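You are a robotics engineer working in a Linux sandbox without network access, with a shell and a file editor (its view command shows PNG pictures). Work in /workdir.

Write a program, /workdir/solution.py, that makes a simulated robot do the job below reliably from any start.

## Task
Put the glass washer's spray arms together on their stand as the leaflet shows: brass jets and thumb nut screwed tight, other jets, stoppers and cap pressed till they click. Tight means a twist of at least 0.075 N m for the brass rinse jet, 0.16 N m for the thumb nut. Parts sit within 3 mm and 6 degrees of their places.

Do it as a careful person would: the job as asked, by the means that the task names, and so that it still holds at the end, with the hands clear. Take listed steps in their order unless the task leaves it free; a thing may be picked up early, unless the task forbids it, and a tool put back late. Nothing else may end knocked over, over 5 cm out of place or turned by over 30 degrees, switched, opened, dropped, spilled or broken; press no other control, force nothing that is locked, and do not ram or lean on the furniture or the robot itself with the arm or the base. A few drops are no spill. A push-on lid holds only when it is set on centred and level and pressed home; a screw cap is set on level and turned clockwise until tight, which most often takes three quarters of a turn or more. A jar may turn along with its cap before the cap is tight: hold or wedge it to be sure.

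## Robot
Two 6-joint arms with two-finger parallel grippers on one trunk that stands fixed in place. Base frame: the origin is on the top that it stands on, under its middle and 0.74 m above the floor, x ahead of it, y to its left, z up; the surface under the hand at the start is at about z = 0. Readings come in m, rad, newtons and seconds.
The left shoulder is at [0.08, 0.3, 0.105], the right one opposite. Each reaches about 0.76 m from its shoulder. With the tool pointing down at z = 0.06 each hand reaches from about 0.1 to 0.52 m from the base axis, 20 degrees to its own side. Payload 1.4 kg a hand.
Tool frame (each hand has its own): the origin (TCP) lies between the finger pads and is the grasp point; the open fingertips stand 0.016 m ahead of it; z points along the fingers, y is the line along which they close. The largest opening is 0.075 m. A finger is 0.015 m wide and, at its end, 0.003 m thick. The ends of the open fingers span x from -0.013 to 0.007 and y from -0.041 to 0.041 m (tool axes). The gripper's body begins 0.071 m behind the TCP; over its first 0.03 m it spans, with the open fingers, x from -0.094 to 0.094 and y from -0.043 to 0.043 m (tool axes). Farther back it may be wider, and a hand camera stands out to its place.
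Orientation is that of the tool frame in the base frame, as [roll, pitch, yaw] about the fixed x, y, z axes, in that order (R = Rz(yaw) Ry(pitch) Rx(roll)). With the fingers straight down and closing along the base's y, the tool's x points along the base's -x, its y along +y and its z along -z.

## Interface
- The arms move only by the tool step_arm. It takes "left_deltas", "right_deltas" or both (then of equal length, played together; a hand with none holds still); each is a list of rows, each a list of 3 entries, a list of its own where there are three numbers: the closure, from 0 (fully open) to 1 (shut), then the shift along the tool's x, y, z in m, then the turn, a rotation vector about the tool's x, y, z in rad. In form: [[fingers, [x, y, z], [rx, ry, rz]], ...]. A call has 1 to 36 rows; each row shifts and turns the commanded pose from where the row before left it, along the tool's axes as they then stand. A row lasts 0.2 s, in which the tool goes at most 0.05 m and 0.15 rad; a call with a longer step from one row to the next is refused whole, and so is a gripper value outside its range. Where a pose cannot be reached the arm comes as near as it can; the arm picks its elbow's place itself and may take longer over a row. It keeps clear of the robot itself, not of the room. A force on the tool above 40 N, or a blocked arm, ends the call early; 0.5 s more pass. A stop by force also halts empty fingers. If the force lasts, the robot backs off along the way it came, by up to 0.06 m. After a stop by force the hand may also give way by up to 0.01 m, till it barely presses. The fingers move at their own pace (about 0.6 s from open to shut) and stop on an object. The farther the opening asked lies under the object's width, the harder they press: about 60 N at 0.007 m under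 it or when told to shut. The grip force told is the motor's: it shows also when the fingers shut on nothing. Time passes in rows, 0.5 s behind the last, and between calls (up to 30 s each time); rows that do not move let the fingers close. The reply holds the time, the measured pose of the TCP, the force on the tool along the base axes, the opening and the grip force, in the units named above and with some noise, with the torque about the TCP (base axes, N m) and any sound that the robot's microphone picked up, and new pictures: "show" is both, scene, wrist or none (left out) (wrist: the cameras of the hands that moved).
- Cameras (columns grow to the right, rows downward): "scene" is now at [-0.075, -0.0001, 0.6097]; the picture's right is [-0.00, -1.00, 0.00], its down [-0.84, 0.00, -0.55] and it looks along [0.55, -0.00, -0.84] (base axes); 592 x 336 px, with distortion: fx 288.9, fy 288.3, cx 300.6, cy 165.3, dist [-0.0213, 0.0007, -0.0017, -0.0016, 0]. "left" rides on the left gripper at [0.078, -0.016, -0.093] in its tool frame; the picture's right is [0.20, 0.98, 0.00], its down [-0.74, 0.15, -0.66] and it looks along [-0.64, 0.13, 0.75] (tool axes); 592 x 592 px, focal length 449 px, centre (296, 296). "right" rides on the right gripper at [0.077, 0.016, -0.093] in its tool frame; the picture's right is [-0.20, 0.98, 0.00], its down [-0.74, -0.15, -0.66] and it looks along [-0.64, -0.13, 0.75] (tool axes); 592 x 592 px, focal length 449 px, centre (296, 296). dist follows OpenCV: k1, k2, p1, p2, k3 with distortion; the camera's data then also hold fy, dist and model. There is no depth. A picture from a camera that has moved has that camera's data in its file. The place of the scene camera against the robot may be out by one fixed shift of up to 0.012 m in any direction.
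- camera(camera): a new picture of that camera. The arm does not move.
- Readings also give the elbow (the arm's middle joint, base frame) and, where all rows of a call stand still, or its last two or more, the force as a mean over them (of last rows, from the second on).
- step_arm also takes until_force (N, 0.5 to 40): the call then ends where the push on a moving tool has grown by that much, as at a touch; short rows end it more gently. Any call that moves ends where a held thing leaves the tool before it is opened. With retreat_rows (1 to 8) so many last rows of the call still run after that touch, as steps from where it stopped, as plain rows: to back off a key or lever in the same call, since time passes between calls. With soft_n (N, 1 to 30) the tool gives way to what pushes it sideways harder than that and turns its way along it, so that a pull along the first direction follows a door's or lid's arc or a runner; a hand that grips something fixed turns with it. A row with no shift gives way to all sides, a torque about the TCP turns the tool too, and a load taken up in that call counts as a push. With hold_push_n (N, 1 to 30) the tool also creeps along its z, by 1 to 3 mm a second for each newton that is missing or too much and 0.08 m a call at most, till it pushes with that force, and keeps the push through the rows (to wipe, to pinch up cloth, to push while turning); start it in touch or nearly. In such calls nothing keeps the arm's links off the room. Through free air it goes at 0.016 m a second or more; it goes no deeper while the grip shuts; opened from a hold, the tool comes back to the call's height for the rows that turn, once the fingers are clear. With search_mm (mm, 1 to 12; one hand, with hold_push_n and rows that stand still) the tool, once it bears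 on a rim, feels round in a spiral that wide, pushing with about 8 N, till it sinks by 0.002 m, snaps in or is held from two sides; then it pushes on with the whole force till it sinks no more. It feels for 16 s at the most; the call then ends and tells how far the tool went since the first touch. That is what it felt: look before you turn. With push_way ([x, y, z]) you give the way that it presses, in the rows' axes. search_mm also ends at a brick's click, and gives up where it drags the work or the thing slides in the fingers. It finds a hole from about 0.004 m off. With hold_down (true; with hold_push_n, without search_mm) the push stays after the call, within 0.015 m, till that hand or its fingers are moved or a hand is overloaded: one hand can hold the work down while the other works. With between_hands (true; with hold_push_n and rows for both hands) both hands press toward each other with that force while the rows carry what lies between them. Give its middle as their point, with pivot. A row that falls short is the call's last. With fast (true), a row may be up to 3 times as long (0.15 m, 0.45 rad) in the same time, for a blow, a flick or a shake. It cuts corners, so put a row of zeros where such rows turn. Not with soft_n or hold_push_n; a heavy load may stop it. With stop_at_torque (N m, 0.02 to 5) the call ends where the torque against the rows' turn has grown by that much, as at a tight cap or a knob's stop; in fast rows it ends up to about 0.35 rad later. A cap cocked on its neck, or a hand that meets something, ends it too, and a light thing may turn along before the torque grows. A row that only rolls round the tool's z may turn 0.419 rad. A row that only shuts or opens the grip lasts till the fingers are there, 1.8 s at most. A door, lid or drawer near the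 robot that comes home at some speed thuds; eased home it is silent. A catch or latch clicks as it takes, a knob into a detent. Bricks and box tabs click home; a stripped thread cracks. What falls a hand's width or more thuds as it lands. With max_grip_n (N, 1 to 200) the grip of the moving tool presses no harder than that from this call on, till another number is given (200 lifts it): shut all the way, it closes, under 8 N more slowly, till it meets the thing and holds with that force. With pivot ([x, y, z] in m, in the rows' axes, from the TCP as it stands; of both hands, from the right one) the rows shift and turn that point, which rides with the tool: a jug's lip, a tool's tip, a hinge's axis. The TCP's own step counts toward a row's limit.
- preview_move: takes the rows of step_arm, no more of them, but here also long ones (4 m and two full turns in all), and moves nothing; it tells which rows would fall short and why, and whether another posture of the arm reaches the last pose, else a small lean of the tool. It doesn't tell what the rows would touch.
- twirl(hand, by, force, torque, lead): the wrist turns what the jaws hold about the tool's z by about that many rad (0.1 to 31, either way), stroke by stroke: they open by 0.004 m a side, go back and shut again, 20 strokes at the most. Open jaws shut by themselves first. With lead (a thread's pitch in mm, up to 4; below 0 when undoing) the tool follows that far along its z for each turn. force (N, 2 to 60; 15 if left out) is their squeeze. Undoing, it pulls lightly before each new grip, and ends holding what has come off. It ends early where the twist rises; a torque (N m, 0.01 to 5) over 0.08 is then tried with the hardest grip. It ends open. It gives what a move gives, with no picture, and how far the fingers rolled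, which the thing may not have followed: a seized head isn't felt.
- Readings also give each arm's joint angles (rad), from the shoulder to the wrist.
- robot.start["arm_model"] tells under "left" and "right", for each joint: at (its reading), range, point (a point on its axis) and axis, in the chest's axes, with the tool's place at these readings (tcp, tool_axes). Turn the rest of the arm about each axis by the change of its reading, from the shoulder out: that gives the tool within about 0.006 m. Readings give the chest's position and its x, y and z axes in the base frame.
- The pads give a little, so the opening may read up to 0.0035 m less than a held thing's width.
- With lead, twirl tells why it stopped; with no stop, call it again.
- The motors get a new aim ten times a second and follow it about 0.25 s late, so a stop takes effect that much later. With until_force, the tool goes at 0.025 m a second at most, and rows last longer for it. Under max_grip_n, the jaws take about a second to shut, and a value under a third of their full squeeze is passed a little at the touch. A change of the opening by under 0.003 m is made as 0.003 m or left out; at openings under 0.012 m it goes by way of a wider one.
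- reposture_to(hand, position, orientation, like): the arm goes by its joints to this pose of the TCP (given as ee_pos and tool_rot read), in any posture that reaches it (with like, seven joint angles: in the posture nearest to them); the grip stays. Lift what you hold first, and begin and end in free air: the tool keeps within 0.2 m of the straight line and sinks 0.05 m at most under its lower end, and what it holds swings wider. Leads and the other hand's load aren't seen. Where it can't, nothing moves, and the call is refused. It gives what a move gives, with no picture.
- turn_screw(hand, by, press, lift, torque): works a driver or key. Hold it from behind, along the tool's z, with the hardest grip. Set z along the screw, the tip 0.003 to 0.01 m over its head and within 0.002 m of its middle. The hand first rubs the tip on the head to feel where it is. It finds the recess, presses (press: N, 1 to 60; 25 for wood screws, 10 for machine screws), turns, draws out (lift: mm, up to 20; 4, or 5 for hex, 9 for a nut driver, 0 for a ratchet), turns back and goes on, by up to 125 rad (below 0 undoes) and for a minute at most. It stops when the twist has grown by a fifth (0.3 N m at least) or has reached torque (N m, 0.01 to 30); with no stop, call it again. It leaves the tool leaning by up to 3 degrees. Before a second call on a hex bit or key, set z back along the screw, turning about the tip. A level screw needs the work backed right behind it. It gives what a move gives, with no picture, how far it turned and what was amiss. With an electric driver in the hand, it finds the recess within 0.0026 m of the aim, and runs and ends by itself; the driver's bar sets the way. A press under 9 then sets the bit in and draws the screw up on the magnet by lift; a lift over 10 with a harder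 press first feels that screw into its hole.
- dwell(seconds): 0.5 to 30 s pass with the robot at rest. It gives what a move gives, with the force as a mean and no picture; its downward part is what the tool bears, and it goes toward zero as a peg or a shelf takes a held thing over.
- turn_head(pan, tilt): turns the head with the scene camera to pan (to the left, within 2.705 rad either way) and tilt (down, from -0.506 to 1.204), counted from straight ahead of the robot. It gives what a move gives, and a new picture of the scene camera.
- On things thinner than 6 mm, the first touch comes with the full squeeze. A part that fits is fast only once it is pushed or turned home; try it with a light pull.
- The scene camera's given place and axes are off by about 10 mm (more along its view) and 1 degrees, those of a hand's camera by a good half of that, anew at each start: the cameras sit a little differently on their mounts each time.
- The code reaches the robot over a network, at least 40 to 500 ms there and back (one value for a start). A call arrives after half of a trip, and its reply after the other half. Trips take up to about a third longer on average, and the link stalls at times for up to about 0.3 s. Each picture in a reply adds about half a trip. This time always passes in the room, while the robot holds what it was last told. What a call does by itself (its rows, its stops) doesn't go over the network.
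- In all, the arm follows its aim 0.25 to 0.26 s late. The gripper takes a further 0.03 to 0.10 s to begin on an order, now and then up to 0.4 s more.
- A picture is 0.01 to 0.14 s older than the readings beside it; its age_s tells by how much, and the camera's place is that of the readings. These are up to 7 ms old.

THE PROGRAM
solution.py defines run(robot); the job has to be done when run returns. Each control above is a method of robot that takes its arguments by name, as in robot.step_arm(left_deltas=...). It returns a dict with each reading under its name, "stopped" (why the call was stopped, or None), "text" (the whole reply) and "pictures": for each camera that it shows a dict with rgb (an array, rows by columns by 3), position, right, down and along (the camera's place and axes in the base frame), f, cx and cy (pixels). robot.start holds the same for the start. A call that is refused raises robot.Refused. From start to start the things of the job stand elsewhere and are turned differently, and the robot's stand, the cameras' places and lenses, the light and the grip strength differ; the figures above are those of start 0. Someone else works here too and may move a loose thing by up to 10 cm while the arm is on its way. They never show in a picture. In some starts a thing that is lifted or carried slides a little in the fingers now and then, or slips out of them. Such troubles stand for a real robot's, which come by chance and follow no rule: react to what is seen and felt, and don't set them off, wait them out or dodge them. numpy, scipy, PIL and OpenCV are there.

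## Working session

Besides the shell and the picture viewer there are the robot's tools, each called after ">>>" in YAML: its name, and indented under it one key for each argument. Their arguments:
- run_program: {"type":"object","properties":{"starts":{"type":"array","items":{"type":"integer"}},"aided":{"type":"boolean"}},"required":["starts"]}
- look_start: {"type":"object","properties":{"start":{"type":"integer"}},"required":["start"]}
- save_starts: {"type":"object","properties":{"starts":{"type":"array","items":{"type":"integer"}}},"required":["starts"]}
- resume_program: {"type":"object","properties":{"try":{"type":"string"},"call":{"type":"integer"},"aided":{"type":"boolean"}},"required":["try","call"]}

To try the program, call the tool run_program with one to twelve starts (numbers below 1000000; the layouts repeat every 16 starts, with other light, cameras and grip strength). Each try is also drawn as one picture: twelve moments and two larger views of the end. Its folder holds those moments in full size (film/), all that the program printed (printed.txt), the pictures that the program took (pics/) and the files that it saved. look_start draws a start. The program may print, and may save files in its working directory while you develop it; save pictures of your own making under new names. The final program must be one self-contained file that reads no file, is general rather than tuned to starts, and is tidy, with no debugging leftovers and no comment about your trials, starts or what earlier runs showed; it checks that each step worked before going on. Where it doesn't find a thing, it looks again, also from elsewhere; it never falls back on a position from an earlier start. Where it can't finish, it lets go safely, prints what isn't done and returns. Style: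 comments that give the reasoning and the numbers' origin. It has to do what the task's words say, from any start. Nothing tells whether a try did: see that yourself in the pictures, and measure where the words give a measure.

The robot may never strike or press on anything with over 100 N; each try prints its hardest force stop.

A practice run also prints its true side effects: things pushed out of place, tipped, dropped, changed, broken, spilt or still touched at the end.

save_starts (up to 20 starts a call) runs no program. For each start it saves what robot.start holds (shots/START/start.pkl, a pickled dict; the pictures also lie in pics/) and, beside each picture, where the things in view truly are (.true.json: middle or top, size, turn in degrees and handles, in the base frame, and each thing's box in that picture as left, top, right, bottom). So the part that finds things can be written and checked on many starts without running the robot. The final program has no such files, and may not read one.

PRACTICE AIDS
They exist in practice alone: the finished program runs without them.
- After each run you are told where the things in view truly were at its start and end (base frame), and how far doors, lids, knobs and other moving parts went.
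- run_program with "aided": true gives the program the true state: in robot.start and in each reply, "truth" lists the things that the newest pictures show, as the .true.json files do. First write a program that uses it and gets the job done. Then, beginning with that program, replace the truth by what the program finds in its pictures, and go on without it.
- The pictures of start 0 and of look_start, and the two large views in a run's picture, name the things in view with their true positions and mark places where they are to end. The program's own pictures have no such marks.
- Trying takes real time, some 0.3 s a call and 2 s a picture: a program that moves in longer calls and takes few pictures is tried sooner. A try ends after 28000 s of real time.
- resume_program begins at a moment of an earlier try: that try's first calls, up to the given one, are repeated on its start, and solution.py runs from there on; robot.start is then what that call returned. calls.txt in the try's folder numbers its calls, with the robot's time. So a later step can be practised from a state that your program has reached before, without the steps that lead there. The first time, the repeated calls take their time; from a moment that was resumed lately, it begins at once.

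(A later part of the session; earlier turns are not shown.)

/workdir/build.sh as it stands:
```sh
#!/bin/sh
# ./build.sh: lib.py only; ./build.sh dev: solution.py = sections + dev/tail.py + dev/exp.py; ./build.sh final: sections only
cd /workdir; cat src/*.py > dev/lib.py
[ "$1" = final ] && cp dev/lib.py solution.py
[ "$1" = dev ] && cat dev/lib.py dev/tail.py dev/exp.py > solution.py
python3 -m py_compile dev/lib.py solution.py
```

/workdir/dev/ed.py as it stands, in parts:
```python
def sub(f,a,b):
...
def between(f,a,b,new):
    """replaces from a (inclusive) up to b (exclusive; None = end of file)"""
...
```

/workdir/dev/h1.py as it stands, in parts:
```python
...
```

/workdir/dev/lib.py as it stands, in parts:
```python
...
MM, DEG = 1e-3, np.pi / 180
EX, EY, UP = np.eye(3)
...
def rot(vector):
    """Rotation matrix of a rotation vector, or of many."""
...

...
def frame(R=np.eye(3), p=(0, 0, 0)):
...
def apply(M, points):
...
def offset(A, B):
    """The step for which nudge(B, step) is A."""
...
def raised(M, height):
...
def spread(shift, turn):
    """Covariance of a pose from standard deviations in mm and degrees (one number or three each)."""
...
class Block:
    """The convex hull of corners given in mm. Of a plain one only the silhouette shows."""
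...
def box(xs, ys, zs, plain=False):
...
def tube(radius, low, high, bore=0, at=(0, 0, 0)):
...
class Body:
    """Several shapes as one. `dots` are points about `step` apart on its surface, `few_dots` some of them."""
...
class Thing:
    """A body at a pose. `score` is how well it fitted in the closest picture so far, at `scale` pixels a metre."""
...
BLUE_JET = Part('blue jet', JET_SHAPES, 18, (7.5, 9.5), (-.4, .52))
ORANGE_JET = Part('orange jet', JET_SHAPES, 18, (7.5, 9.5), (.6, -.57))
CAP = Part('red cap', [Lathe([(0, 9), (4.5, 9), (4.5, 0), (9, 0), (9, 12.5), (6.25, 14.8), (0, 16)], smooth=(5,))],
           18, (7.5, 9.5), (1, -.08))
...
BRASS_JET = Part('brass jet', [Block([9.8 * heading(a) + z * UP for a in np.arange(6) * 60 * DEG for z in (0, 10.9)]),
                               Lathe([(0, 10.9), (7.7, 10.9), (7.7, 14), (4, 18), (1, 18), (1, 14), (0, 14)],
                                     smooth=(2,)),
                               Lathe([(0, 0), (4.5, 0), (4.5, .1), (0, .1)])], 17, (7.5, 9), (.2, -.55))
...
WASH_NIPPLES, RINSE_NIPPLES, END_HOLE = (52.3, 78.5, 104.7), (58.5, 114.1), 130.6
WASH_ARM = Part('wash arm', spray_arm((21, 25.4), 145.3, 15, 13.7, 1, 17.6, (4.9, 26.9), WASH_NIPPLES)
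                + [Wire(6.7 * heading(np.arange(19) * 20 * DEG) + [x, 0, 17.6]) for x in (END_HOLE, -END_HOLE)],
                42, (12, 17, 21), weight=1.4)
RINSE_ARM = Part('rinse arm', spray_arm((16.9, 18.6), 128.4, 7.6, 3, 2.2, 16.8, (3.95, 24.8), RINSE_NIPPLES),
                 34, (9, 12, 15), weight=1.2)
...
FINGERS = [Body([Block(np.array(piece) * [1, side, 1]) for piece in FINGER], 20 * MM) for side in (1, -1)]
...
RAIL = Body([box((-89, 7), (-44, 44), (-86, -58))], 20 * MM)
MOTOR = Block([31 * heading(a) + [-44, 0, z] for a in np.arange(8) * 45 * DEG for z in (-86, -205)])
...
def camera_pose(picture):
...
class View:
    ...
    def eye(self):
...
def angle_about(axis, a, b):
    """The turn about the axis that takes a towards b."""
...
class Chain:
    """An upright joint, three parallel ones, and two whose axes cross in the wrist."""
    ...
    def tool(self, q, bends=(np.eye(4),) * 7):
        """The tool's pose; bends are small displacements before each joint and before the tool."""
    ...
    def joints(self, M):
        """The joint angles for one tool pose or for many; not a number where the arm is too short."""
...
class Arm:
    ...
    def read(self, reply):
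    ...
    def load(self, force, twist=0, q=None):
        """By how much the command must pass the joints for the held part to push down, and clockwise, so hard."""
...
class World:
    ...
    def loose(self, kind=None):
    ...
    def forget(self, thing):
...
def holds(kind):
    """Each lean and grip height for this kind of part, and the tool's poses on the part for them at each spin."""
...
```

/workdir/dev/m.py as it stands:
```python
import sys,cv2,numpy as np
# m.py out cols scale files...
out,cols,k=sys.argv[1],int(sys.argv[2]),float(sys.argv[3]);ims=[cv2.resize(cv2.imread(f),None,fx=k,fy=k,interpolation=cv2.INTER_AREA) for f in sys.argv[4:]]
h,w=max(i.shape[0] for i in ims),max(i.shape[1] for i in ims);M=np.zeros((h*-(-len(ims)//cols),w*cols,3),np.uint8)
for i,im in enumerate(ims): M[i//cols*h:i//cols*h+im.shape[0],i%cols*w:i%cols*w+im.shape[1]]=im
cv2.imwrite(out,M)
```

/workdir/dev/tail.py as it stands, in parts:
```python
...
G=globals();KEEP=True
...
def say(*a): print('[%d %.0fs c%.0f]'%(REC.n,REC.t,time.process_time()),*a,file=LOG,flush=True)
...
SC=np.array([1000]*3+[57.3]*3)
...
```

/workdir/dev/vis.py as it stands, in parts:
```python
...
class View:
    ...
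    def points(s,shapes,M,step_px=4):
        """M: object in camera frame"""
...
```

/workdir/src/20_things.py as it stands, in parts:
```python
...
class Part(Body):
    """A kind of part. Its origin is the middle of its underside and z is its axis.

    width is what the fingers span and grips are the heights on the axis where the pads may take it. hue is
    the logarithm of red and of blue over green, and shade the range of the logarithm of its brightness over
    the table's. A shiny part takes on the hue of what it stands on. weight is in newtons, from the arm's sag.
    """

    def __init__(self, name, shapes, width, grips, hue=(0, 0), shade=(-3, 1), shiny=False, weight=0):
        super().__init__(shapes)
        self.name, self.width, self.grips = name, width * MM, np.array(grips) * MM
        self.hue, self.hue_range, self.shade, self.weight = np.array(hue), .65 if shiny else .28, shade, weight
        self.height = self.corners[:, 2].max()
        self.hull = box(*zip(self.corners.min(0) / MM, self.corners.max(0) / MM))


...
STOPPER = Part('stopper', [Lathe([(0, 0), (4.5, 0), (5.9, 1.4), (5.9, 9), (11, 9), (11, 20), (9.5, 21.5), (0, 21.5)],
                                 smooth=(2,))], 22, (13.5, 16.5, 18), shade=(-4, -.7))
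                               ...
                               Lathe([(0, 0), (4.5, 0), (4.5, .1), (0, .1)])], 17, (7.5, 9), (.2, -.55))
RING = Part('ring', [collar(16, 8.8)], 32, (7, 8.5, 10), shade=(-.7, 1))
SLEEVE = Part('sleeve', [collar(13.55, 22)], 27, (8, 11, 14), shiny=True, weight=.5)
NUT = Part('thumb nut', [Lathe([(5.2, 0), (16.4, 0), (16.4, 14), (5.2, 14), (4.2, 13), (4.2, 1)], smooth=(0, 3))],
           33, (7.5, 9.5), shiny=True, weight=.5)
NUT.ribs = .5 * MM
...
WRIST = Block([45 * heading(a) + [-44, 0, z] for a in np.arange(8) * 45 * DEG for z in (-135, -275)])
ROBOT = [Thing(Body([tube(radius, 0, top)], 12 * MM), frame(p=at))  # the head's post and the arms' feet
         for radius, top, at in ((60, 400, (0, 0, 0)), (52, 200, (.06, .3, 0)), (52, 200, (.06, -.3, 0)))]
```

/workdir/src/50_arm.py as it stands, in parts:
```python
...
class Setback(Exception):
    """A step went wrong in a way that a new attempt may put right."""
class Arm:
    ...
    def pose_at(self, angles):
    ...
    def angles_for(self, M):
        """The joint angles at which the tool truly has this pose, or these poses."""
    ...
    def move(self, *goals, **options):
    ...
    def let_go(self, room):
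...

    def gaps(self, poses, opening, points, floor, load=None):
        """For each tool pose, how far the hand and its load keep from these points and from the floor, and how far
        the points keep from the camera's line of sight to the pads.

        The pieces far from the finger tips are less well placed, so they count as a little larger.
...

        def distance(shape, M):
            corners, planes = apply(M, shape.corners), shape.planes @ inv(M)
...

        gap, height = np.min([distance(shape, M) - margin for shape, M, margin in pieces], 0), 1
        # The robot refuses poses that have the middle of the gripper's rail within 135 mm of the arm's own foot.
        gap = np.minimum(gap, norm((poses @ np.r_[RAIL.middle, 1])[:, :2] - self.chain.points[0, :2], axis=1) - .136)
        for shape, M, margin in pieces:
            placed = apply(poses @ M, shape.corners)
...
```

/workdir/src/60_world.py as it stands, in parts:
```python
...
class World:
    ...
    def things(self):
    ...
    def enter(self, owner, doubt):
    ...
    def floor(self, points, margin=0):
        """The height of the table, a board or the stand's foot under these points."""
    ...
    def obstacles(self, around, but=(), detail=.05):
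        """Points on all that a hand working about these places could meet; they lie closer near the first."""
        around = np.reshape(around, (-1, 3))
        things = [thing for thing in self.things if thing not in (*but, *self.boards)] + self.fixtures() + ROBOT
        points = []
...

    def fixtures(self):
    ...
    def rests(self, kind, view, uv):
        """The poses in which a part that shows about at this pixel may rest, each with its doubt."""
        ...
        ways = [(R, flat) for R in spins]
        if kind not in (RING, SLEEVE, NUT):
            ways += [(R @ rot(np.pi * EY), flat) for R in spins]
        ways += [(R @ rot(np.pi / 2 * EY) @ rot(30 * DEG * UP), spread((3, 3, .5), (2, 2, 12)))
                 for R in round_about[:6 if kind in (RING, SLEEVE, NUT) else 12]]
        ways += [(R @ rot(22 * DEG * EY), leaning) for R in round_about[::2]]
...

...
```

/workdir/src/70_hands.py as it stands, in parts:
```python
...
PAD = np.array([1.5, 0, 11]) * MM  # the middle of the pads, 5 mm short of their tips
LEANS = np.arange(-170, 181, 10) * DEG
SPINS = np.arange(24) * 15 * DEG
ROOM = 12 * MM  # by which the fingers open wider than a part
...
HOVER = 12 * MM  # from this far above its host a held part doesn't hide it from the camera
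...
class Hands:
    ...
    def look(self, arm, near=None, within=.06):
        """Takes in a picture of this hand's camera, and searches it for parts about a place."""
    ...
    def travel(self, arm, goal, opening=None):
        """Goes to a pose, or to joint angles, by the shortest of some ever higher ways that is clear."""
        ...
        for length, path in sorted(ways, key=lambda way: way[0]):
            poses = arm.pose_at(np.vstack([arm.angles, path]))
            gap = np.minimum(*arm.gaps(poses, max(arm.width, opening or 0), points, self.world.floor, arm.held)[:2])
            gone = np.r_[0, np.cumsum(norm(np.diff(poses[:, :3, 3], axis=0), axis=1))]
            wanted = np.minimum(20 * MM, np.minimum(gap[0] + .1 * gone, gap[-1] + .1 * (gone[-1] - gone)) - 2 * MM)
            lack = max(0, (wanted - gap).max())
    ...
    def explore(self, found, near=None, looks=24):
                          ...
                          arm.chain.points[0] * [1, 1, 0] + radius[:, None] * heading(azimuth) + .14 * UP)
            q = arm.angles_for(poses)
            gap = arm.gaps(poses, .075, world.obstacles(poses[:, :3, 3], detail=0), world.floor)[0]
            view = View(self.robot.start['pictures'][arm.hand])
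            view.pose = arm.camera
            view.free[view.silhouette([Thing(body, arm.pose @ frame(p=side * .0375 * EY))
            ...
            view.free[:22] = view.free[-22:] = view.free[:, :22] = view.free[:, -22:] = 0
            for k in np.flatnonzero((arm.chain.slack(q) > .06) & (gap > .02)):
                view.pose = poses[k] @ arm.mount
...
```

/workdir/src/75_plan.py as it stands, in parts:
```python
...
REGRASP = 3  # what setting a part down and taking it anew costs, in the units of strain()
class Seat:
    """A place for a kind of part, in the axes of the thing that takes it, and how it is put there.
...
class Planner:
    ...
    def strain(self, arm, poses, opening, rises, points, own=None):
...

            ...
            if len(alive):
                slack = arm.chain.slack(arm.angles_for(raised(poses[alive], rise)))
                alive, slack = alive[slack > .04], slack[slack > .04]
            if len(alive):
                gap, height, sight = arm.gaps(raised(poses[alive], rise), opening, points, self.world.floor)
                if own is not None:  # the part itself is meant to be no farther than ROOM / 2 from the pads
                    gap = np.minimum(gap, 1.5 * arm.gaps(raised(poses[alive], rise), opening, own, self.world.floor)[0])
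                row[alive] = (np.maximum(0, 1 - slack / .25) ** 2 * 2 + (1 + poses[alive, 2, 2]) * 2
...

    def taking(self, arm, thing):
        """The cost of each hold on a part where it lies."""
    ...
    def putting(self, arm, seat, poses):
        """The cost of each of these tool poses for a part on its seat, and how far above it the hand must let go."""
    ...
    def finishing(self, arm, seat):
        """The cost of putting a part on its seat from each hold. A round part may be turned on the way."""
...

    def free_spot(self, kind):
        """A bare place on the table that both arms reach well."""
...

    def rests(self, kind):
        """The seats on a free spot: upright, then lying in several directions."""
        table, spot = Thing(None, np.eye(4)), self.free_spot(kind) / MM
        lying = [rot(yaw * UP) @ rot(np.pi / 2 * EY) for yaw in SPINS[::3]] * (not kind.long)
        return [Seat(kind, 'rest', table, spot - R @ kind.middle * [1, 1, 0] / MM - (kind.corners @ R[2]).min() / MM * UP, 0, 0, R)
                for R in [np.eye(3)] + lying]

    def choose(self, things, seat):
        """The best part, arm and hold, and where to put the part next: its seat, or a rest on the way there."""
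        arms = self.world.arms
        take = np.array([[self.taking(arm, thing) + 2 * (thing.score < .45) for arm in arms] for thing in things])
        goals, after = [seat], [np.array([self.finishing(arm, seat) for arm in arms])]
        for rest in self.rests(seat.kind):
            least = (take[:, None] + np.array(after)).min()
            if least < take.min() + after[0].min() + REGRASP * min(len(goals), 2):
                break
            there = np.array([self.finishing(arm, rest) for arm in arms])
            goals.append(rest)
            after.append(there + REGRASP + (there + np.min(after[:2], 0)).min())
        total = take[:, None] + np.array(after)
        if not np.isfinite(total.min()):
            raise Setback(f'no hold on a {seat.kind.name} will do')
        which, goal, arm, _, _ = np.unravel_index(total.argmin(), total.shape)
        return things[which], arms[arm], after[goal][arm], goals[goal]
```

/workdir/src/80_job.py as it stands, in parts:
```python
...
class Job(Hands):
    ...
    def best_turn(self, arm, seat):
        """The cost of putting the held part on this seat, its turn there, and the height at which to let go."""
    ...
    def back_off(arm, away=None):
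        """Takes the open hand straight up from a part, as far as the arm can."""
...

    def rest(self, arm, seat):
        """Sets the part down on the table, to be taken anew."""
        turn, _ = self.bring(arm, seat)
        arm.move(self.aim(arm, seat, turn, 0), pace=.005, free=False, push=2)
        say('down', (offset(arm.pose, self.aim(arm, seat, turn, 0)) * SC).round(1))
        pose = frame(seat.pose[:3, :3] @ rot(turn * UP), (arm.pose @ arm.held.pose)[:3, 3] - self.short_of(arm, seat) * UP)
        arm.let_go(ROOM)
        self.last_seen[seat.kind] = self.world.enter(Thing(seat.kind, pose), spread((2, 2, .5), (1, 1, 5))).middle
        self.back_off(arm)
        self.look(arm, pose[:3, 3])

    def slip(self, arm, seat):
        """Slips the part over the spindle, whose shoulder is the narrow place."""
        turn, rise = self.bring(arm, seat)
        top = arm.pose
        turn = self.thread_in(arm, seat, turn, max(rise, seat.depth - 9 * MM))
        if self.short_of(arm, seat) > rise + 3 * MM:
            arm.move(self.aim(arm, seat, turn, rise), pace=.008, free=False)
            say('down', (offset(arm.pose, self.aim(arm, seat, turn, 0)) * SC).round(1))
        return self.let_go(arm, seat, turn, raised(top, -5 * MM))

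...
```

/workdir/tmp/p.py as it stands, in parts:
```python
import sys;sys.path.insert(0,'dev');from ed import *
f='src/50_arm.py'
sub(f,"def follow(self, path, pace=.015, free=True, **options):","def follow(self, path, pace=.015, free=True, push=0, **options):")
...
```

```bash
cd /workdir && cat > dev/k4.py <<'E'
exec(open('/workdir/dev/h1.py').read())
from scipy.optimize import least_squares
B,OK=pickle.load(open('/workdir/tmp/foot2.pkl','rb'));D,N=pickle.load(open('/workdir/tmp/foot.pkl','rb'))
s=pickle.load(open('/workdir/shots/0/start.pkl','rb'));c=Chain(s,'right');B=np.vstack([B,D[:-2]])
Wp=apply(B@inv(c.rest),c.wrist[None])[:,0]-c.points[0];az=np.arctan2(Wp[:,1],Wp[:,0])
B[:,:3,3]-=[.06,-.3,0];Br=frame(rot(np.outer(-az,UP)))@B
mount=inv(c.tool(c.at))@camera_pose(s['pictures']['right'])
lens=Block(list(itertools.product((-17, 17), repeat=3)) @ mount[:3, :3].T + [81,16,-105])
def dots(shapes,dy=0): return np.vstack([Body([x],15*MM).dots for x in shapes])+[0,dy,0]
pieces=[np.vstack([dots(FINGERS[0].shapes[i:i+1],.0375),dots(FINGERS[1].shapes[i:i+1],-.0375)]) for i in range(3)]+[dots(RAIL.shapes),dots([MOTOR]),dots([lens])]
P=[apply(B,p)*1000 for p in pieces];Pr=[apply(Br,p)*1000 for p in pieces];print([len(p) for p in pieces])
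def sd(P,b):
    d=np.stack([P[...,0]-b[0],np.maximum(P[...,1]-b[1],-b[2]-P[...,1]),P[...,2]-b[3]],-1)
    return (norm(np.maximum(d,0),axis=-1)+np.minimum(d.max(-1),0)).min(1)
def f(x):
    return np.array([np.array([sd(p,x[0:4]),sd(pr,x[4:8])])-m for p,pr,m in zip(P,Pr,x[8:])]).reshape(-1,len(B)).T
rng=np.random.default_rng(0)
for t in range(6):
    x0=np.r_[36,100,100,20, 50,40,40,140, [15]*6]+rng.normal(0,6,14)
    r=least_squares(lambda x:np.r_[f(x).min(1),(x-x0)/20],x0,loss='soft_l1',f_scale=3,max_nfev=30);x=r.x;e=f(x)
    print('%.0f'%r.cost,x.round().astype(int),'sd %.1f'%e.min(1).std(),np.percentile(e.min(1),[1,5,95,99]).round(),np.bincount(e.argmin(1)),flush=True)
E
timeout 500 python3 dev/k4.py
```

```text
[22, 50, 72, 89, 109, 24]
3129 [ 48 115 114  54  68  36  39 164  -7  -7  -8 -17 -15 -11] sd 6.6 [-22. -14.   8.  13.] [35  4 68 36 22 87  0  1  0  1 13 85]
3001 [ 55 123 122  62  78  35  38 167 -15 -14 -15 -39 -18 -18] sd 6.5 [-21. -11.   8.  14.] [ 35   6  65  17  25 110   0   0   0   2  16  76]
2966 [ 52 120 118  61  75  33  35 165 -14 -12 -13 -16 -21 -15] sd 6.4 [-22. -11.   8.  15.] [ 32   6  64  14  27 110   0   4   0   1  17  77]
3142 [ 49 115 115  54  68  36  39 165  -8  -7  -8 -13 -15 -12] sd 6.6 [-21. -14.   8.  13.] [38  4 67 30 21 91  0  4  0  1 13 83]
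2985 [ 45 113 112  53  68  26  27 157  -6  -5  -6  -4 -14  -8] sd 6.4 [-21. -11.   8.  15.] [34  5 68 41 22 78  1 11  0  1 16 75]
2818 [ 51 119 115  72  75  35  35 165 -12 -15 -13 -15 -21 -15] sd 6.2 [-23. -12.   7.  14.] [ 48  13  13   2  65 111   2   3   0   1  17  77]
```

```bash
cd /workdir && cat > dev/k5.py <<'E'
src=open('/workdir/dev/k4.py').read();exec(src[:src.index('def f(x)')])
H=np.concatenate([P[i] for i in (0,1,2,3,5)],1)
def cyl(P,b):
    d=np.stack([norm(P[...,:2],axis=-1)-b[0],P[...,2]-b[1]],-1)
    return (norm(np.maximum(d,0),axis=-1)+np.minimum(d.max(-1),0)).min(1)
def f(x): return np.array([sd(H,[x[0],x[1],x[1],x[2]]),cyl(H,x[3:5])]).T-x[5]
rng=np.random.default_rng(0)
for t in range(3):
    x0=np.r_[36,100,40,55,160,5]+rng.normal(0,6,6)
    r=least_squares(lambda x:np.r_[f(x).min(1),(x-x0)/20],x0,loss='soft_l1',f_scale=3,max_nfev=30);x=r.x;e=f(x)
    print('%.0f'%r.cost,x.round().astype(int),'sd %.1f'%e.min(1).std(),np.percentile(e.min(1),[1,5,95,99]).round(),np.bincount(e.argmin(1)),flush=True)
m=e.min(1);q=c.joints(frame(B[:,:3,:3],B[:,:3,3]+[.06,-.3,0]))
for k in np.r_[np.argsort(m)[:12],np.argsort(m)[-12:]]: print('%.0f'%m[k],e[k].argmin(),[int(min(sd(p[k:k+1],[x[0],x[1],x[1],x[2]]),cyl(p[k:k+1],x[3:5]))[0]-x[5]) for p in P],(B[k,:3,3]*1000).round(),B[k,:3,2],q[k])
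E
timeout 500 python3 dev/k5.py; python3 dev/m.py tmp/m1.png 1 2 start0/pics/000_scene.png
```

```text
[22, 50, 72, 89, 109, 24]
3829 [ 49 114  54  66 154  -7] sd 7.4 [-24. -14.   9.  12.] [148 204]
3830 [ 49 114  55  66 153  -7] sd 7.4 [-24. -14.   9.  13.] [146 206]
3828 [ 48 113  55  66 152  -7] sd 7.4 [-24. -14.   9.  13.] [148 204]
-33 0 [-32, -16, -1, 13, 48, 21] [ -29. -106.   30.] [ 0.25  0.14 -0.96] [-2.19 -0.15  2.44  1.11  1.45  0.42]
-29 0 [-29, -11, 13, 26, 57, -11] [-17. -95.  30.] [ 0.15  0.29 -0.95] [-1.9  -0.1   2.43  1.14  1.52  0.14]
-27 0 [-23, -25, -26, -11, 13, 55] [ -26. -121.   12.] [ 0.5   0.12 -0.86] [-2.35  0.14  2.41  1.07  1.29  0.5 ]
-24 0 [31, 6, 5, 12, 51, -24] [  10. -180.   12.] [ 0.49 -0.42 -0.77] [-1.9  -0.54  2.73  0.65  0.93 -1.09]
-24 0 [64, 41, 27, 11, -1, -24] [  99. -159.   12.] [ 0.42 -0.63 -0.65] [-1.04 -1.12  3.    0.4   1.53 -0.04]
-24 1 [33, 13, 12, 13, 30, -23] [108. 136.  12.] [ 0.15  0.59 -0.79] [ 0.67 -0.79  2.83  0.56  1.2  -0.54]
-22 1 [36, 14, 9, 3, 8, -21] [  50. -151.   12.] [ 0.06 -0.64 -0.76] [-1.06 -1.04  2.9   0.62  1.84  0.34]
-21 1 [54, 30, 23, 38, 36, -20] [139. 115.  12.] [ 0.28  0.53 -0.8 ] [ 0.49 -0.75  2.82  0.52  1.23 -0.49]
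-21 1 [24, -8, -20, -3, 9, 88] [115.  90.  12.] [ 0.07  0.45 -0.89] [-0.24 -0.56  2.84  0.91  1.1   1.47]
-20 1 [87, 59, 43, 33, 3, -20] [173.   6.  12.] [ 0.67  0.35 -0.65] [-0.42 -0.96  2.94  0.54  0.94 -0.69]
-19 0 [27, -3, -18, -6, 20, 108] [   8. -187.   12.] [ 0.51 -0.21 -0.83] [-2.25 -0.06  2.61  0.78  1.01  1.24]
-18 1 [-17, -17, -13, 1, 46, 19] [52. 64. 12.] [-0.52  0.23 -0.82] [0.06 0.06 2.56 1.08 1.3  0.41]
11 0 [10, 10, 12, 29, 48, 110] [ 89. 115.  30.] [-0.19  0.04 -0.98] [ 0.99 -0.46  2.54  1.13  1.39 -1.93]
11 1 [28, 13, 10, 28, 45, 106] [115.  89.  30.] [-0.1   0.05 -0.99] [ 0.82 -0.49  2.56  1.11  1.46 -1.86]
11 1 [18, 20, 37, 48, 83, 10] [ -17. -130.   30.] [-0.    0.29 -0.96] [-1.64  0.01  2.31  1.12  1.59 -0.08]
11 1 [11, 11, 11, 28, 44, 68] [90. 97. 30.] [ 0.16 -0.14 -0.98] [ 0.77 -0.54  2.57  1.09  1.79  1.49]
11 1 [19, 13, 11, 28, 49, 72] [99. 87. 30.] [ 0.03 -0.03 -1.  ] [ 0.45 -0.51  2.57  1.06  1.61  1.28]
12 0 [12, 12, 19, 31, 74, 84] [  25. -164.   30.] [-0.36 -0.16 -0.92] [-1.28 -0.4   2.51  0.98  1.97  1.44]
12 1 [50, 23, 12, 20, 29, 69] [149. -46.  70.] [ 0.4  -0.12 -0.91] [-0.79 -0.9   2.64  1.01  1.37  1.21]
12 0 [12, 24, 35, 39, 77, 16] [29. 99. 60.] [-0.22 -0.19 -0.96] [ 1.02 -0.19  2.35  1.26  1.48  0.29]
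14 0 [13, 20, 28, 37, 72, 50] [   4. -145.   60.] [-0.15 -0.12 -0.98] [-1.6  -0.5   2.44  1.08  1.72  0.84]
14 0 [14, 20, 29, 45, 75, 59] [ 40. 147.  60.] [-0.15  0.1  -0.98] [ 1.39 -0.46  2.42  1.11  1.41 -1.15]
17 0 [16, 24, 56, 69, 106, 25] [ -40. -140.   60.] [-0.12  0.24 -0.96] [-1.58 -0.08  2.24  1.22  1.69 -0.45]
21 1 [45, 36, 36, 36, 70, 21] [104. -32. 130.] [ 0.4  -0.12 -0.91] [-0.3  -0.89  2.31  1.29  1.57  0.  ]
```

```bash
cd /workdir && cat > dev/p1.py <<'E'
from ed import *
sub('src/20_things.py','''ROBOT = [Thing(Body([tube(radius, 0, top)], 12 * MM), frame(p=at))  # the head's post and the arms' feet
         for radius, top, at in ((60, 400, (0, 0, 0)), (52, 200, (.06, .3, 0)), (52, 200, (.06, -.3, 0)))]
''','''# Where the robot won't take its own hands, as preview_move tells: about the head's post and each arm's foot and plate.
ROBOT = Body([tube(60, 0, 400)] + [shape for y in (300, -300) for shape in (
    tube(64, 0, 151, at=(60, y, 0)), box((30, 107), (y - 112, y + 112), (0, 52)))], 10 * MM)
''')
sub('src/20_things.py','''    the table's. A shiny part takes on the hue of what it stands on. weight is in newtons, from the arm's sag.
    """

    def __init__(self, name, shapes, width, grips, hue=(0, 0), shade=(-3, 1), shiny=False, weight=0):
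        super().__init__(shapes)
''','''    the table's. A shiny part takes on the hue of what it stands on. weight is in newtons, from the arm's sag.
    A two-way part is the same upside down.
    """

    def __init__(self, name, shapes, width, grips, hue=(0, 0), shade=(-3, 1), shiny=False, weight=0, two_way=False):
        super().__init__(shapes)
        self.two_way = two_way
''')
sub('src/20_things.py',"shade=(-.7, 1))","shade=(-.7, 1), two_way=True)")
sub('src/20_things.py',"(8, 11, 14), shiny=True, weight=.5)","(8, 11, 14), shiny=True, weight=.5, two_way=True)")
sub('src/20_things.py',"(7.5, 9.5), shiny=True, weight=.5)","(7.5, 9.5), shiny=True, weight=.5, two_way=True)")
sub('src/60_world.py',"if kind not in (RING, SLEEVE, NUT):","if not kind.two_way:")
sub('src/60_world.py',"[:6 if kind in (RING, SLEEVE, NUT) else 12]","[:6 if kind.two_way else 12]")
sub('src/60_world.py'," + self.fixtures() + ROBOT"," + self.fixtures()")
between('src/50_arm.py','    def gaps(self','        def distance(shape','''    def gaps(self, q, opening, points, floor, load=None):
        """For each posture, how far the hand and its load keep from these points and from the floor, and how far
        the points keep from the camera's line of sight to the pads.

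        The pieces far from the finger tips are less well placed, so they count as a little larger. The robot keeps
        clear of itself by the poses that it reads, not by the true ones.
        """
        pieces = [(shape, frame(p=side * opening / 2 * EY), margin) for finger, side in zip(FINGERS, (1, -1))
                  for shape, margin in zip(finger.shapes, (0, 1.5 * MM, 4 * MM))]
        pieces += [(shape, np.eye(4), 4 * MM) for shape in (RAIL.shapes[0], MOTOR, WRIST, self.lens, self.rod)]
        if load:
            pieces.append((load.kind.hull, load.pose, 0))
        poses, told = self.pose_at(q), self.chain.tool(q)
        robot = ROBOT.dots[cKDTree(told[:, :3, 3]).query(ROBOT.dots)[0] < .16]
        local = np.hstack([apply(inv(poses), points), apply(inv(told), robot)]).astype(np.float32).transpose(2, 0, 1).copy()

''')
sub('src/50_arm.py','''        # The robot refuses poses that have the middle of the gripper's rail within 135 mm of the arm's own foot.
        gap = np.minimum(gap, norm((poses @ np.r_[RAIL.middle, 1])[:, :2] - self.chain.points[0, :2], axis=1) - .136)
''','')
sub('src/70_hands.py','''            poses = arm.pose_at(np.vstack([arm.angles, path]))
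            gap = np.minimum(*arm.gaps(poses, max(arm.width, opening or 0), points, self.world.floor, arm.held)[:2])
            gone = np.r_[0, np.cumsum(norm(np.diff(poses[:, :3, 3], axis=0), axis=1))]
''','''            q = np.vstack([arm.angles, path])
            gap = np.minimum(*arm.gaps(q, max(arm.width, opening or 0), points, self.world.floor, arm.held)[:2])
            gone = np.r_[0, np.cumsum(norm(np.diff(arm.pose_at(q)[:, :3, 3], axis=0), axis=1))]
''')
sub('src/70_hands.py','''            q = arm.angles_for(poses)
            gap = arm.gaps(poses, .075, world.obstacles(poses[:, :3, 3], detail=0), world.floor)[0]
''','''            q = arm.angles_for(poses)
            poses, q = poses[arm.chain.slack(q) > .06], q[arm.chain.slack(q) > .06]
            gap = arm.gaps(q, .075, world.obstacles(poses[:, :3, 3], detail=0), world.floor)[0]
''')
sub('src/70_hands.py',"np.flatnonzero((arm.chain.slack(q) > .06) & (gap > .02))","np.flatnonzero(gap > .02)")
sub('src/75_plan.py','''                slack = arm.chain.slack(arm.angles_for(raised(poses[alive], rise)))
                alive, slack = alive[slack > .04], slack[slack > .04]
            if len(alive):
                gap, height, sight = arm.gaps(raised(poses[alive], rise), opening, points, self.world.floor)
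''','''                q = arm.angles_for(raised(poses[alive], rise))
                slack = arm.chain.slack(q)
                alive, q, slack = (values[slack > .04] for values in (alive, q, slack))
            if len(alive):
                gap, height, sight = arm.gaps(q, opening, points, self.world.floor)
''')
sub('src/75_plan.py',"1.5 * arm.gaps(raised(poses[alive], rise), opening, own,","1.5 * arm.gaps(q, opening, own,")
between('src/75_plan.py','    def free_spot(self',None,'''    def rests(self, kind):
        """The seats on a bare spot of the table that both arms reach well: upright, then lying in several directions."""
        spots = np.mgrid[.16:.3:.01, -.2:.12:.01, :1].reshape(3, -1).T
        room = cKDTree(self.world.obstacles(spots, detail=0)[:, :2]).query(spots[:, :2])[0]
        room[self.world.floor(spots, .03) > 0] = 0
        spot = spots[np.argmax(np.minimum(room, .09) - .1 * norm(spots - [.22, 0, 0], axis=1))]
        lying = [rot(yaw * UP) @ rot(np.pi / 2 * EY) for yaw in SPINS[::3]] * (not kind.long and not kind.two_way)
        return [Seat(kind, 'rest', Thing(None, frame(p=spot)), (0, 0, -(kind.corners @ R[2]).min() / MM), 0, 0, R)
                for R in [np.eye(3)] + lying]

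    @staticmethod
    def tips(rest):
        """The angles by which a part may be let go askew on a rest and will fall into place, and what each costs.

        A stopper on its narrow stem topples at 19 degrees, all else at over 30.
        """
        most = 0 if rest.kind.long else 1 if rest.kind is STOPPER and rest.pose[2, 2] > .5 else 2
        steps = np.arange(-most, most + 1)
        return steps * (LEANS[1] - LEANS[0]), 1.5 * (steps / max(most, 1)) ** 2

    def setting_down(self, arm, rest):
        """The cost and the tool's pose for setting the held part down on a rest."""
        held, (tips, extra) = arm.held, self.tips(rest)
        R = rot(np.outer(tips, EY))[:, None]
        poses = rest.pose @ frame(rot(np.outer(SPINS, UP))) @ inv(held.pose) @ frame(R, PAD - R @ PAD)
        poses = raised(poses, -apply(poses @ held.pose, held.kind.corners)[..., 2].min(-1))
        cost = self.putting(arm, rest, poses)[0] + extra[:, None]
        return cost.min(), poses.reshape(-1, 4, 4)[cost.argmin()]

    def choose(self, things, seat):
        """The best part, arm and hold, and where to put the part next: its seat, or a rest on the way there.

        The table lets the hand lean 50 degrees one way and 30 the other. So a part that stands on its head is first
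        laid on its side, and one that lies may first be stood up.
        """
        arms = self.world.arms
        take = np.array([[self.taking(arm, thing) + 2 * (thing.score < .45) for arm in arms] for thing in things])
        goals, after = [seat], [np.array([self.finishing(arm, seat) for arm in arms])]
        for rest in self.rests(seat.kind):
            least = (take[:, None] + np.array(after)).min()
            if least < take.min() + after[0].min() + REGRASP * min(len(goals), 2):
                break
            there = np.array([self.finishing(arm, rest) for arm in arms])
            askew = np.min([np.roll(there, round(tip / (LEANS[1] - LEANS[0])) * len(seat.kind.grips), 1) + extra
                            for tip, extra in zip(*self.tips(rest))], 0)
            goals.append(rest)
            after.append(askew + REGRASP + (there + np.min(after[:2], 0)).min())
        total = take[:, None] + np.array(after)
        if not np.isfinite(total.min()):
            raise Setback(f'no hold on a {seat.kind.name} will do')
        which, goal, arm, _, _ = np.unravel_index(total.argmin(), total.shape)
        return things[which], arms[arm], after[goal][arm], goals[goal]
''')
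between('src/80_job.py','    def rest(self, arm, seat):','    def slip(self','''    def rest(self, arm, seat):
        """Sets the part down on the table, to be taken anew."""
        for _ in range(2):
            cost, goal = self.planner.setting_down(arm, seat)
            if not np.isfinite(cost):
                raise Setback('this hold will not do')
            if norm(offset(raised(goal, HOVER), arm.pose)[3:]) > .1 or norm((goal - arm.pose)[:2, 3]) > .01:
                self.trying = arm, goal
                self.travel(arm, raised(goal, HOVER))
                self.look(arm)
        arm.move(goal, pace=.005, free=False, push=2)
        say('down', (offset(arm.pose, goal) * SC).round(1), 'cost %.2f tilt %d' % (cost, np.degrees(np.arccos((arm.pose @ arm.held.pose)[2, 2]))))
        middle = apply(arm.pose @ arm.held.pose, seat.kind.middle) * [1, 1, 0]
        pose = frame(rot(angle_about(UP, seat.pose[:3, 2] + EX * 1e-3, EX * 1e-3 + (arm.pose @ arm.held.pose)[:3, 2]) * UP) @ seat.pose[:3, :3], seat.pose[:3, 3])
        arm.let_go(ROOM)
        self.last_seen[seat.kind] = self.world.enter(Thing(seat.kind, pose), spread((2, 2, .5), (1, 1, 5))).middle
        self.back_off(arm)
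        self.look(arm, pose[:3, 3])

''')
E
echo
```

```text
(no output)
```

```bash
cd /workdir && python3 - <<'E'
s=open('dev/p1.py').read()
i=s.index("    def setting_down(self");j=s.index("    def choose(self")
s=s[:i]+'''    def setting_down(self, arm, rest):
        """The cost of setting the held part down on a rest, the tool's pose for that, and the part's afterwards."""
        (tips, extra), places = self.tips(rest), rest.pose @ frame(rot(np.outer(SPINS, UP)))
        R = rot(np.outer(tips, EY))[:, None]
        poses = arm.grounded(places @ inv(arm.held.pose) @ frame(R, PAD - R @ PAD))
        cost = self.putting(arm, rest, poses)[0] + extra[:, None]
        tip, spin = np.unravel_index(cost.argmin(), cost.shape)
        return cost.min(), poses[tip, spin], places[spin]

'''+s[j:]
i=s.index("between('src/80_job.py','    def rest(self")
s=s[:i]+'''between('src/80_job.py','    def rest(self, arm, seat):','    def slip(self',\'\'\'    def rest(self, arm, seat):
        """Sets the part down on the table, to be taken anew."""
        cost, goal, pose = self.planner.setting_down(arm, seat)
        if not np.isfinite(cost):
            raise Setback('this hold will not do')
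        self.trying = arm, goal
        self.travel(arm, raised(goal, HOVER))
        self.look(arm)
        arm.move(arm.grounded(goal), pace=.005, free=False, push=2)
        say('down', (offset(arm.pose, goal) * SC).round(1), 'cost %.2f tilt %d' % (cost, np.degrees(np.arccos((arm.pose @ arm.held.pose)[2, 2]))))
        arm.let_go(ROOM)
        self.last_seen[seat.kind] = self.world.enter(Thing(seat.kind, pose), spread((3, 3, .5), (1, 1, 8))).middle
        self.back_off(arm)
        self.look(arm, pose[:3, 3])

\'\'\')
sub('src/50_arm.py','    def fingers(self):',\'\'\'    def grounded(self, poses):
        """These tool poses, raised or lowered till the held part touches the table."""
        return raised(poses, -apply(poses @ self.held.pose, self.held.kind.corners)[..., 2].min(-1))

    def fingers(self):\'\'\')
sub('src/80_job.py',"surveyed or seat.how == 'rest' or any(fits[host].score > .38 and fits[host].all_round > .15\\n                                                     for host","surveyed or any(fits[host].score > .38 and fits[host].all_round > .15\\n                               for host")
sub('src/80_job.py',"self.best_turn(arm, rest)[0] + 2 *","self.planner.setting_down(arm, rest)[0] + 2 *")
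sub('src/75_plan.py',"'rest': 90,","'rest': np.inf,")
sub('src/80_job.py',\'\'\'            self.trying = None
            raise Setback(f'no {thing.kind.name} lies there')\'\'\',\'\'\'            raise Setback(f'no {thing.kind.name} lies there')\'\'\')
'''
open('dev/p1.py','w').write(s)
E
cd dev && python3 p1.py && cd .. && ./build.sh && cat > dev/k6.py <<'E'
# dry run of the regrasp planner with awkward parts placed as in the layouts
exec(open('/workdir/dev/h1.py').read())
CK={BLUE_JET:'ck_*_wash_arm',ORANGE_JET:'ck_*_wash_arm',STOPPER:'ck_*_orange_jet',BRASS_JET:'ck_*_rinse_arm',NUT:'ck_*_brass_jet',CAP:'ck_*_thumb_nut',SLEEVE:'ck_*_stopper',RING:'ck_*_sleeve'}
import glob
def chain(kind,x,y,tilt,yaw):
    f=sorted(glob.glob('/workdir/runs/027_start0/'+CK[kind]+'.pkl'),key=lambda f:int(f.split('ck_')[1].split('_')[0]))[-1]
    job=load(f);w=job.world;P=job.planner;P.failures=[];S=w.stand
    for t in w.loose():
        if t.kind is kind or norm(t.middle[:2]-[x*MM-.01,y*MM])<.04: w.forget(t)
    for t in list(w.built):
        if t.kind is kind and kind is not RING: w.forget(t)
    host=lambda k:[t for t in w.built if t.kind is k][0]
    seat={BLUE_JET:lambda:Seat(kind,'press',host(WASH_ARM),(52.3,0,17.9),9,9),ORANGE_JET:lambda:Seat(kind,'press',host(WASH_ARM),(104.7,0,17.9),9,9),STOPPER:lambda:Seat(kind,'press',host(WASH_ARM),(END_HOLE,0,8.6),9,9),
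      BRASS_JET:lambda:Seat(kind,'screw',host(RINSE_ARM),(58.5,0,16.8),8,8),NUT:lambda:Seat(NUT,'screw',S,(0,0,123.7),24.3,24.3),CAP:lambda:Seat(CAP,'press',S,(0,0,139),9,9),SLEEVE:lambda:Seat(kind,'slip',S,(0,0,63),60,85),RING:lambda:Seat(kind,'slip',S,(0,0,85.8),38,62)}[kind]()
    R=rot(yaw*DEG*UP)@rot(tilt*DEG*EY);p=np.array([x-10,y,0])*MM;p[2]=(w.floor(p) if tilt%90==0 else 0)-((kind.corners-kind.middle)@R[2]).min()
    t=w.enter(Thing(kind,frame(R,p-R@kind.middle)),spread(1,1));t.score=.7;o='%s(%d,%d t%d y%d):'%(kind.name,x,y,tilt,yaw);t0=time.time()
    for _ in range(5):
        try: t,arm,after,goal=P.choose([t],seat)
        except Setback as e: o+=' FAIL';break
        tk=P.taking(arm,t);c=tk+after;g,s=np.unravel_index(c.argmin(),c.shape);le,gr,G=holds(kind)
        o+=' | %s lean %d (%.1f+%.1f)'%(arm.hand[0],le[g]/DEG,tk[g,s],after[g,s]);w.forget(t);arm.held=Thing(kind,inv(G[g,s]))
        if goal is seat: o+=' seat %.1f'%job.best_turn(arm,seat)[0];arm.held=None;break
        cost,tool,pose=P.setting_down(arm,goal);o+=' rest %.1f t%d'%(cost,np.degrees(np.arccos((tool@arm.held.pose)[2,2])));arm.held=None
        t=w.enter(Thing(kind,pose),spread(1,1));t.score=.7
    print(o,'%.0fs'%(time.time()-t0),flush=True)
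if __name__=='__main__':
  for a in [(BLUE_JET,318,-569,180,0),(BLUE_JET,502,-481,180,0),(STOPPER,128,-340,180,0),(STOPPER,128,-518,180,0),(STOPPER,125,-484,180,0),(STOPPER,167,-295,180,0),(CAP,174,-541,180,0),(BRASS_JET,513,-298,180,0)]+[(k,x,y,90,yaw) for k,x,y in [(STOPPER,155,-325),(BLUE_JET,130,-478),(BRASS_JET,510,-493),(SLEEVE,450,104)] for yaw in (0,90,180,270)]+[(NUT,170,-374,25,270-90),(NUT,175,-291,23,180),(RING,169,237,20,180)]: chain(*a)
E
timeout 550 python3 dev/k6.py
```

```text
blue jet(318,-569 t180 y0): | r lean 150 (0.7+12.3) rest 2.1 t110 | l lean -50 (1.2+5.5) rest 1.8 t20 | r lean 0 (0.0+0.4) seat 0.4 10s
blue jet(502,-481 t180 y0): | r lean 150 (0.7+12.3) rest 2.1 t110 | l lean -50 (1.2+5.5) rest 1.8 t20 | r lean 0 (-0.0+0.4) seat 0.4 11s
stopper(128,-340 t180 y0): FAIL 8s
stopper(128,-518 t180 y0): | r lean 150 (1.4+11.5) rest 1.4 t100 | l lean 59 (0.9+5.9) rest 2.2 t9 | r lean 0 (-0.0+0.7) seat 0.7 16s
stopper(125,-484 t180 y0): | r lean 150 (1.4+11.5) rest 1.4 t100 | l lean 59 (0.9+5.9) rest 2.2 t9 | r lean 0 (-0.0+0.7) seat 0.7 15s
stopper(167,-295 t180 y0): FAIL 7s
red cap(174,-541 t180 y0): | r lean 150 (1.1+12.5) rest 2.2 t110 | l lean -50 (1.2+5.7) rest 1.8 t20 | r lean 10 (0.0+0.6) seat 0.4 10s
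brass jet(513,-298 t180 y0): | r lean 150 (4.3+12.8) rest 2.1 t110 | l lean -50 (0.8+6.8) rest 1.8 t20 | r lean 10 (0.1+1.4) seat 0.7 11s
stopper(155,-325 t90 y0): FAIL 6s
stopper(155,-325 t90 y90): FAIL 6s
stopper(155,-325 t90 y180): FAIL 6s
stopper(155,-325 t90 y270): FAIL 6s
blue jet(130,-478 t90 y0): | r lean 70 (0.4+7.2) rest 2.3 t20 | r lean 0 (-0.0+0.4) seat 0.4 6s
blue jet(130,-478 t90 y90): | r lean -50 (3.1+5.5) rest 1.8 t20 | r lean 0 (0.0+0.4) seat 0.4 7s
blue jet(130,-478 t90 y180): | r lean 59 (0.8+5.8) rest 1.7 t9 | r lean 0 (-0.0+0.4) seat 0.4 8s
blue jet(130,-478 t90 y270): | r lean 59 (0.8+5.8) rest 1.7 t9 | r lean 0 (-0.0+0.4) seat 0.4 8s
brass jet(510,-493 t90 y0): | r lean 100 (0.0+10.6) rest 0.0 t89 | l lean -50 (0.8+6.8) rest 1.8 t20 | r lean 10 (0.1+1.4) seat 0.7 13s
brass jet(510,-493 t90 y90): | r lean -50 (0.8+6.8) rest 1.8 t20 | r lean 10 (0.1+1.4) seat 0.7 8s
brass jet(510,-493 t90 y180): | r lean -50 (0.8+6.8) rest 1.8 t20 | r lean 10 (0.1+1.4) seat 0.7 8s
brass jet(510,-493 t90 y270): | r lean -100 (0.0+10.6) rest 0.0 t89 | r lean -50 (0.8+6.8) rest 1.8 t20 | r lean 10 (0.1+1.4) seat 0.7 13s
sleeve(450,104 t90 y0): FAIL 5s
sleeve(450,104 t90 y90): | l lean 59 (0.3+2.1) seat 1.1 5s
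sleeve(450,104 t90 y180): | r lean -40 (1.4+1.3) seat 0.9 5s
sleeve(450,104 t90 y270): | r lean -40 (0.7+1.3) seat 0.9 5s
thumb nut(170,-374 t25 y180): | r lean -10 (3.4+1.8) seat 1.4 4s
thumb nut(175,-291 t23 y180): FAIL 4s
ring(169,237 t20 y180): | l lean -29 (1.0+1.5) seat 1.3 6s
```

```bash
cd /workdir && ls runs/027_start3/v2*.jpg | tr '\n' ' '; python3 dev/m.py tmp/m1.png 3 .6 runs/027_start3/v{190,225,228,230,233,235}.jpg; ls runs/027_start3/film
```

```text
runs/027_start3/v200.jpg runs/027_start3/v201.jpg runs/027_start3/v205.jpg runs/027_start3/v206.jpg runs/027_start3/v210.jpg runs/027_start3/v211.jpg runs/027_start3/v215.jpg runs/027_start3/v216.jpg runs/027_start3/v220.jpg runs/027_start3/v221.jpg runs/027_start3/v225.jpg runs/027_start3/v226.jpg runs/027_start3/v228.jpg runs/027_start3/v230.jpg runs/027_start3/v231.jpg runs/027_start3/v233.jpg runs/027_start3/v235.jpg runs/027_start3/v236.jpg runs/027_start3/v238.jpg runs/027_start3/v240.jpg runs/027_start3/v241.jpg runs/027_start3/v243.jpg runs/027_start3/v245.jpg runs/027_start3/v246.jpg runs/027_start3/v248.jpg runs/027_start3/v250.jpg runs/027_start3/v251.jpg runs/027_start3/v253.jpg runs/027_start3/v255.jpg runs/027_start3/v256.jpg runs/027_start3/v258.jpg runs/027_start3/v260.jpg runs/027_start3/v261.jpg runs/027_start3/v263.jpg runs/027_start3/v265.jpg runs/027_start3/v266.jpg runs/027_start3/v268.jpg runs/027_start3/v270.jpg runs/027_start3/v271.jpg runs/027_start3/v273.jpg runs/027_start3/v275.jpg runs/027_start3/v276.jpg runs/027_start3/v278.jpg runs/027_start3/v280.jpg runs/027_start3/v281.jpg runs/027_start3/v283.jpg runs/027_start3/v285.jpg runs/027_start3/v286.jpg 00_0s.png
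01_33s.png
02_80s.png
03_117s.png
04_157s.png
05_240s.png
06_312s.png
07_433s.png
08_533s.png
09_640s.png
10_874s.png
11_957s.png
```

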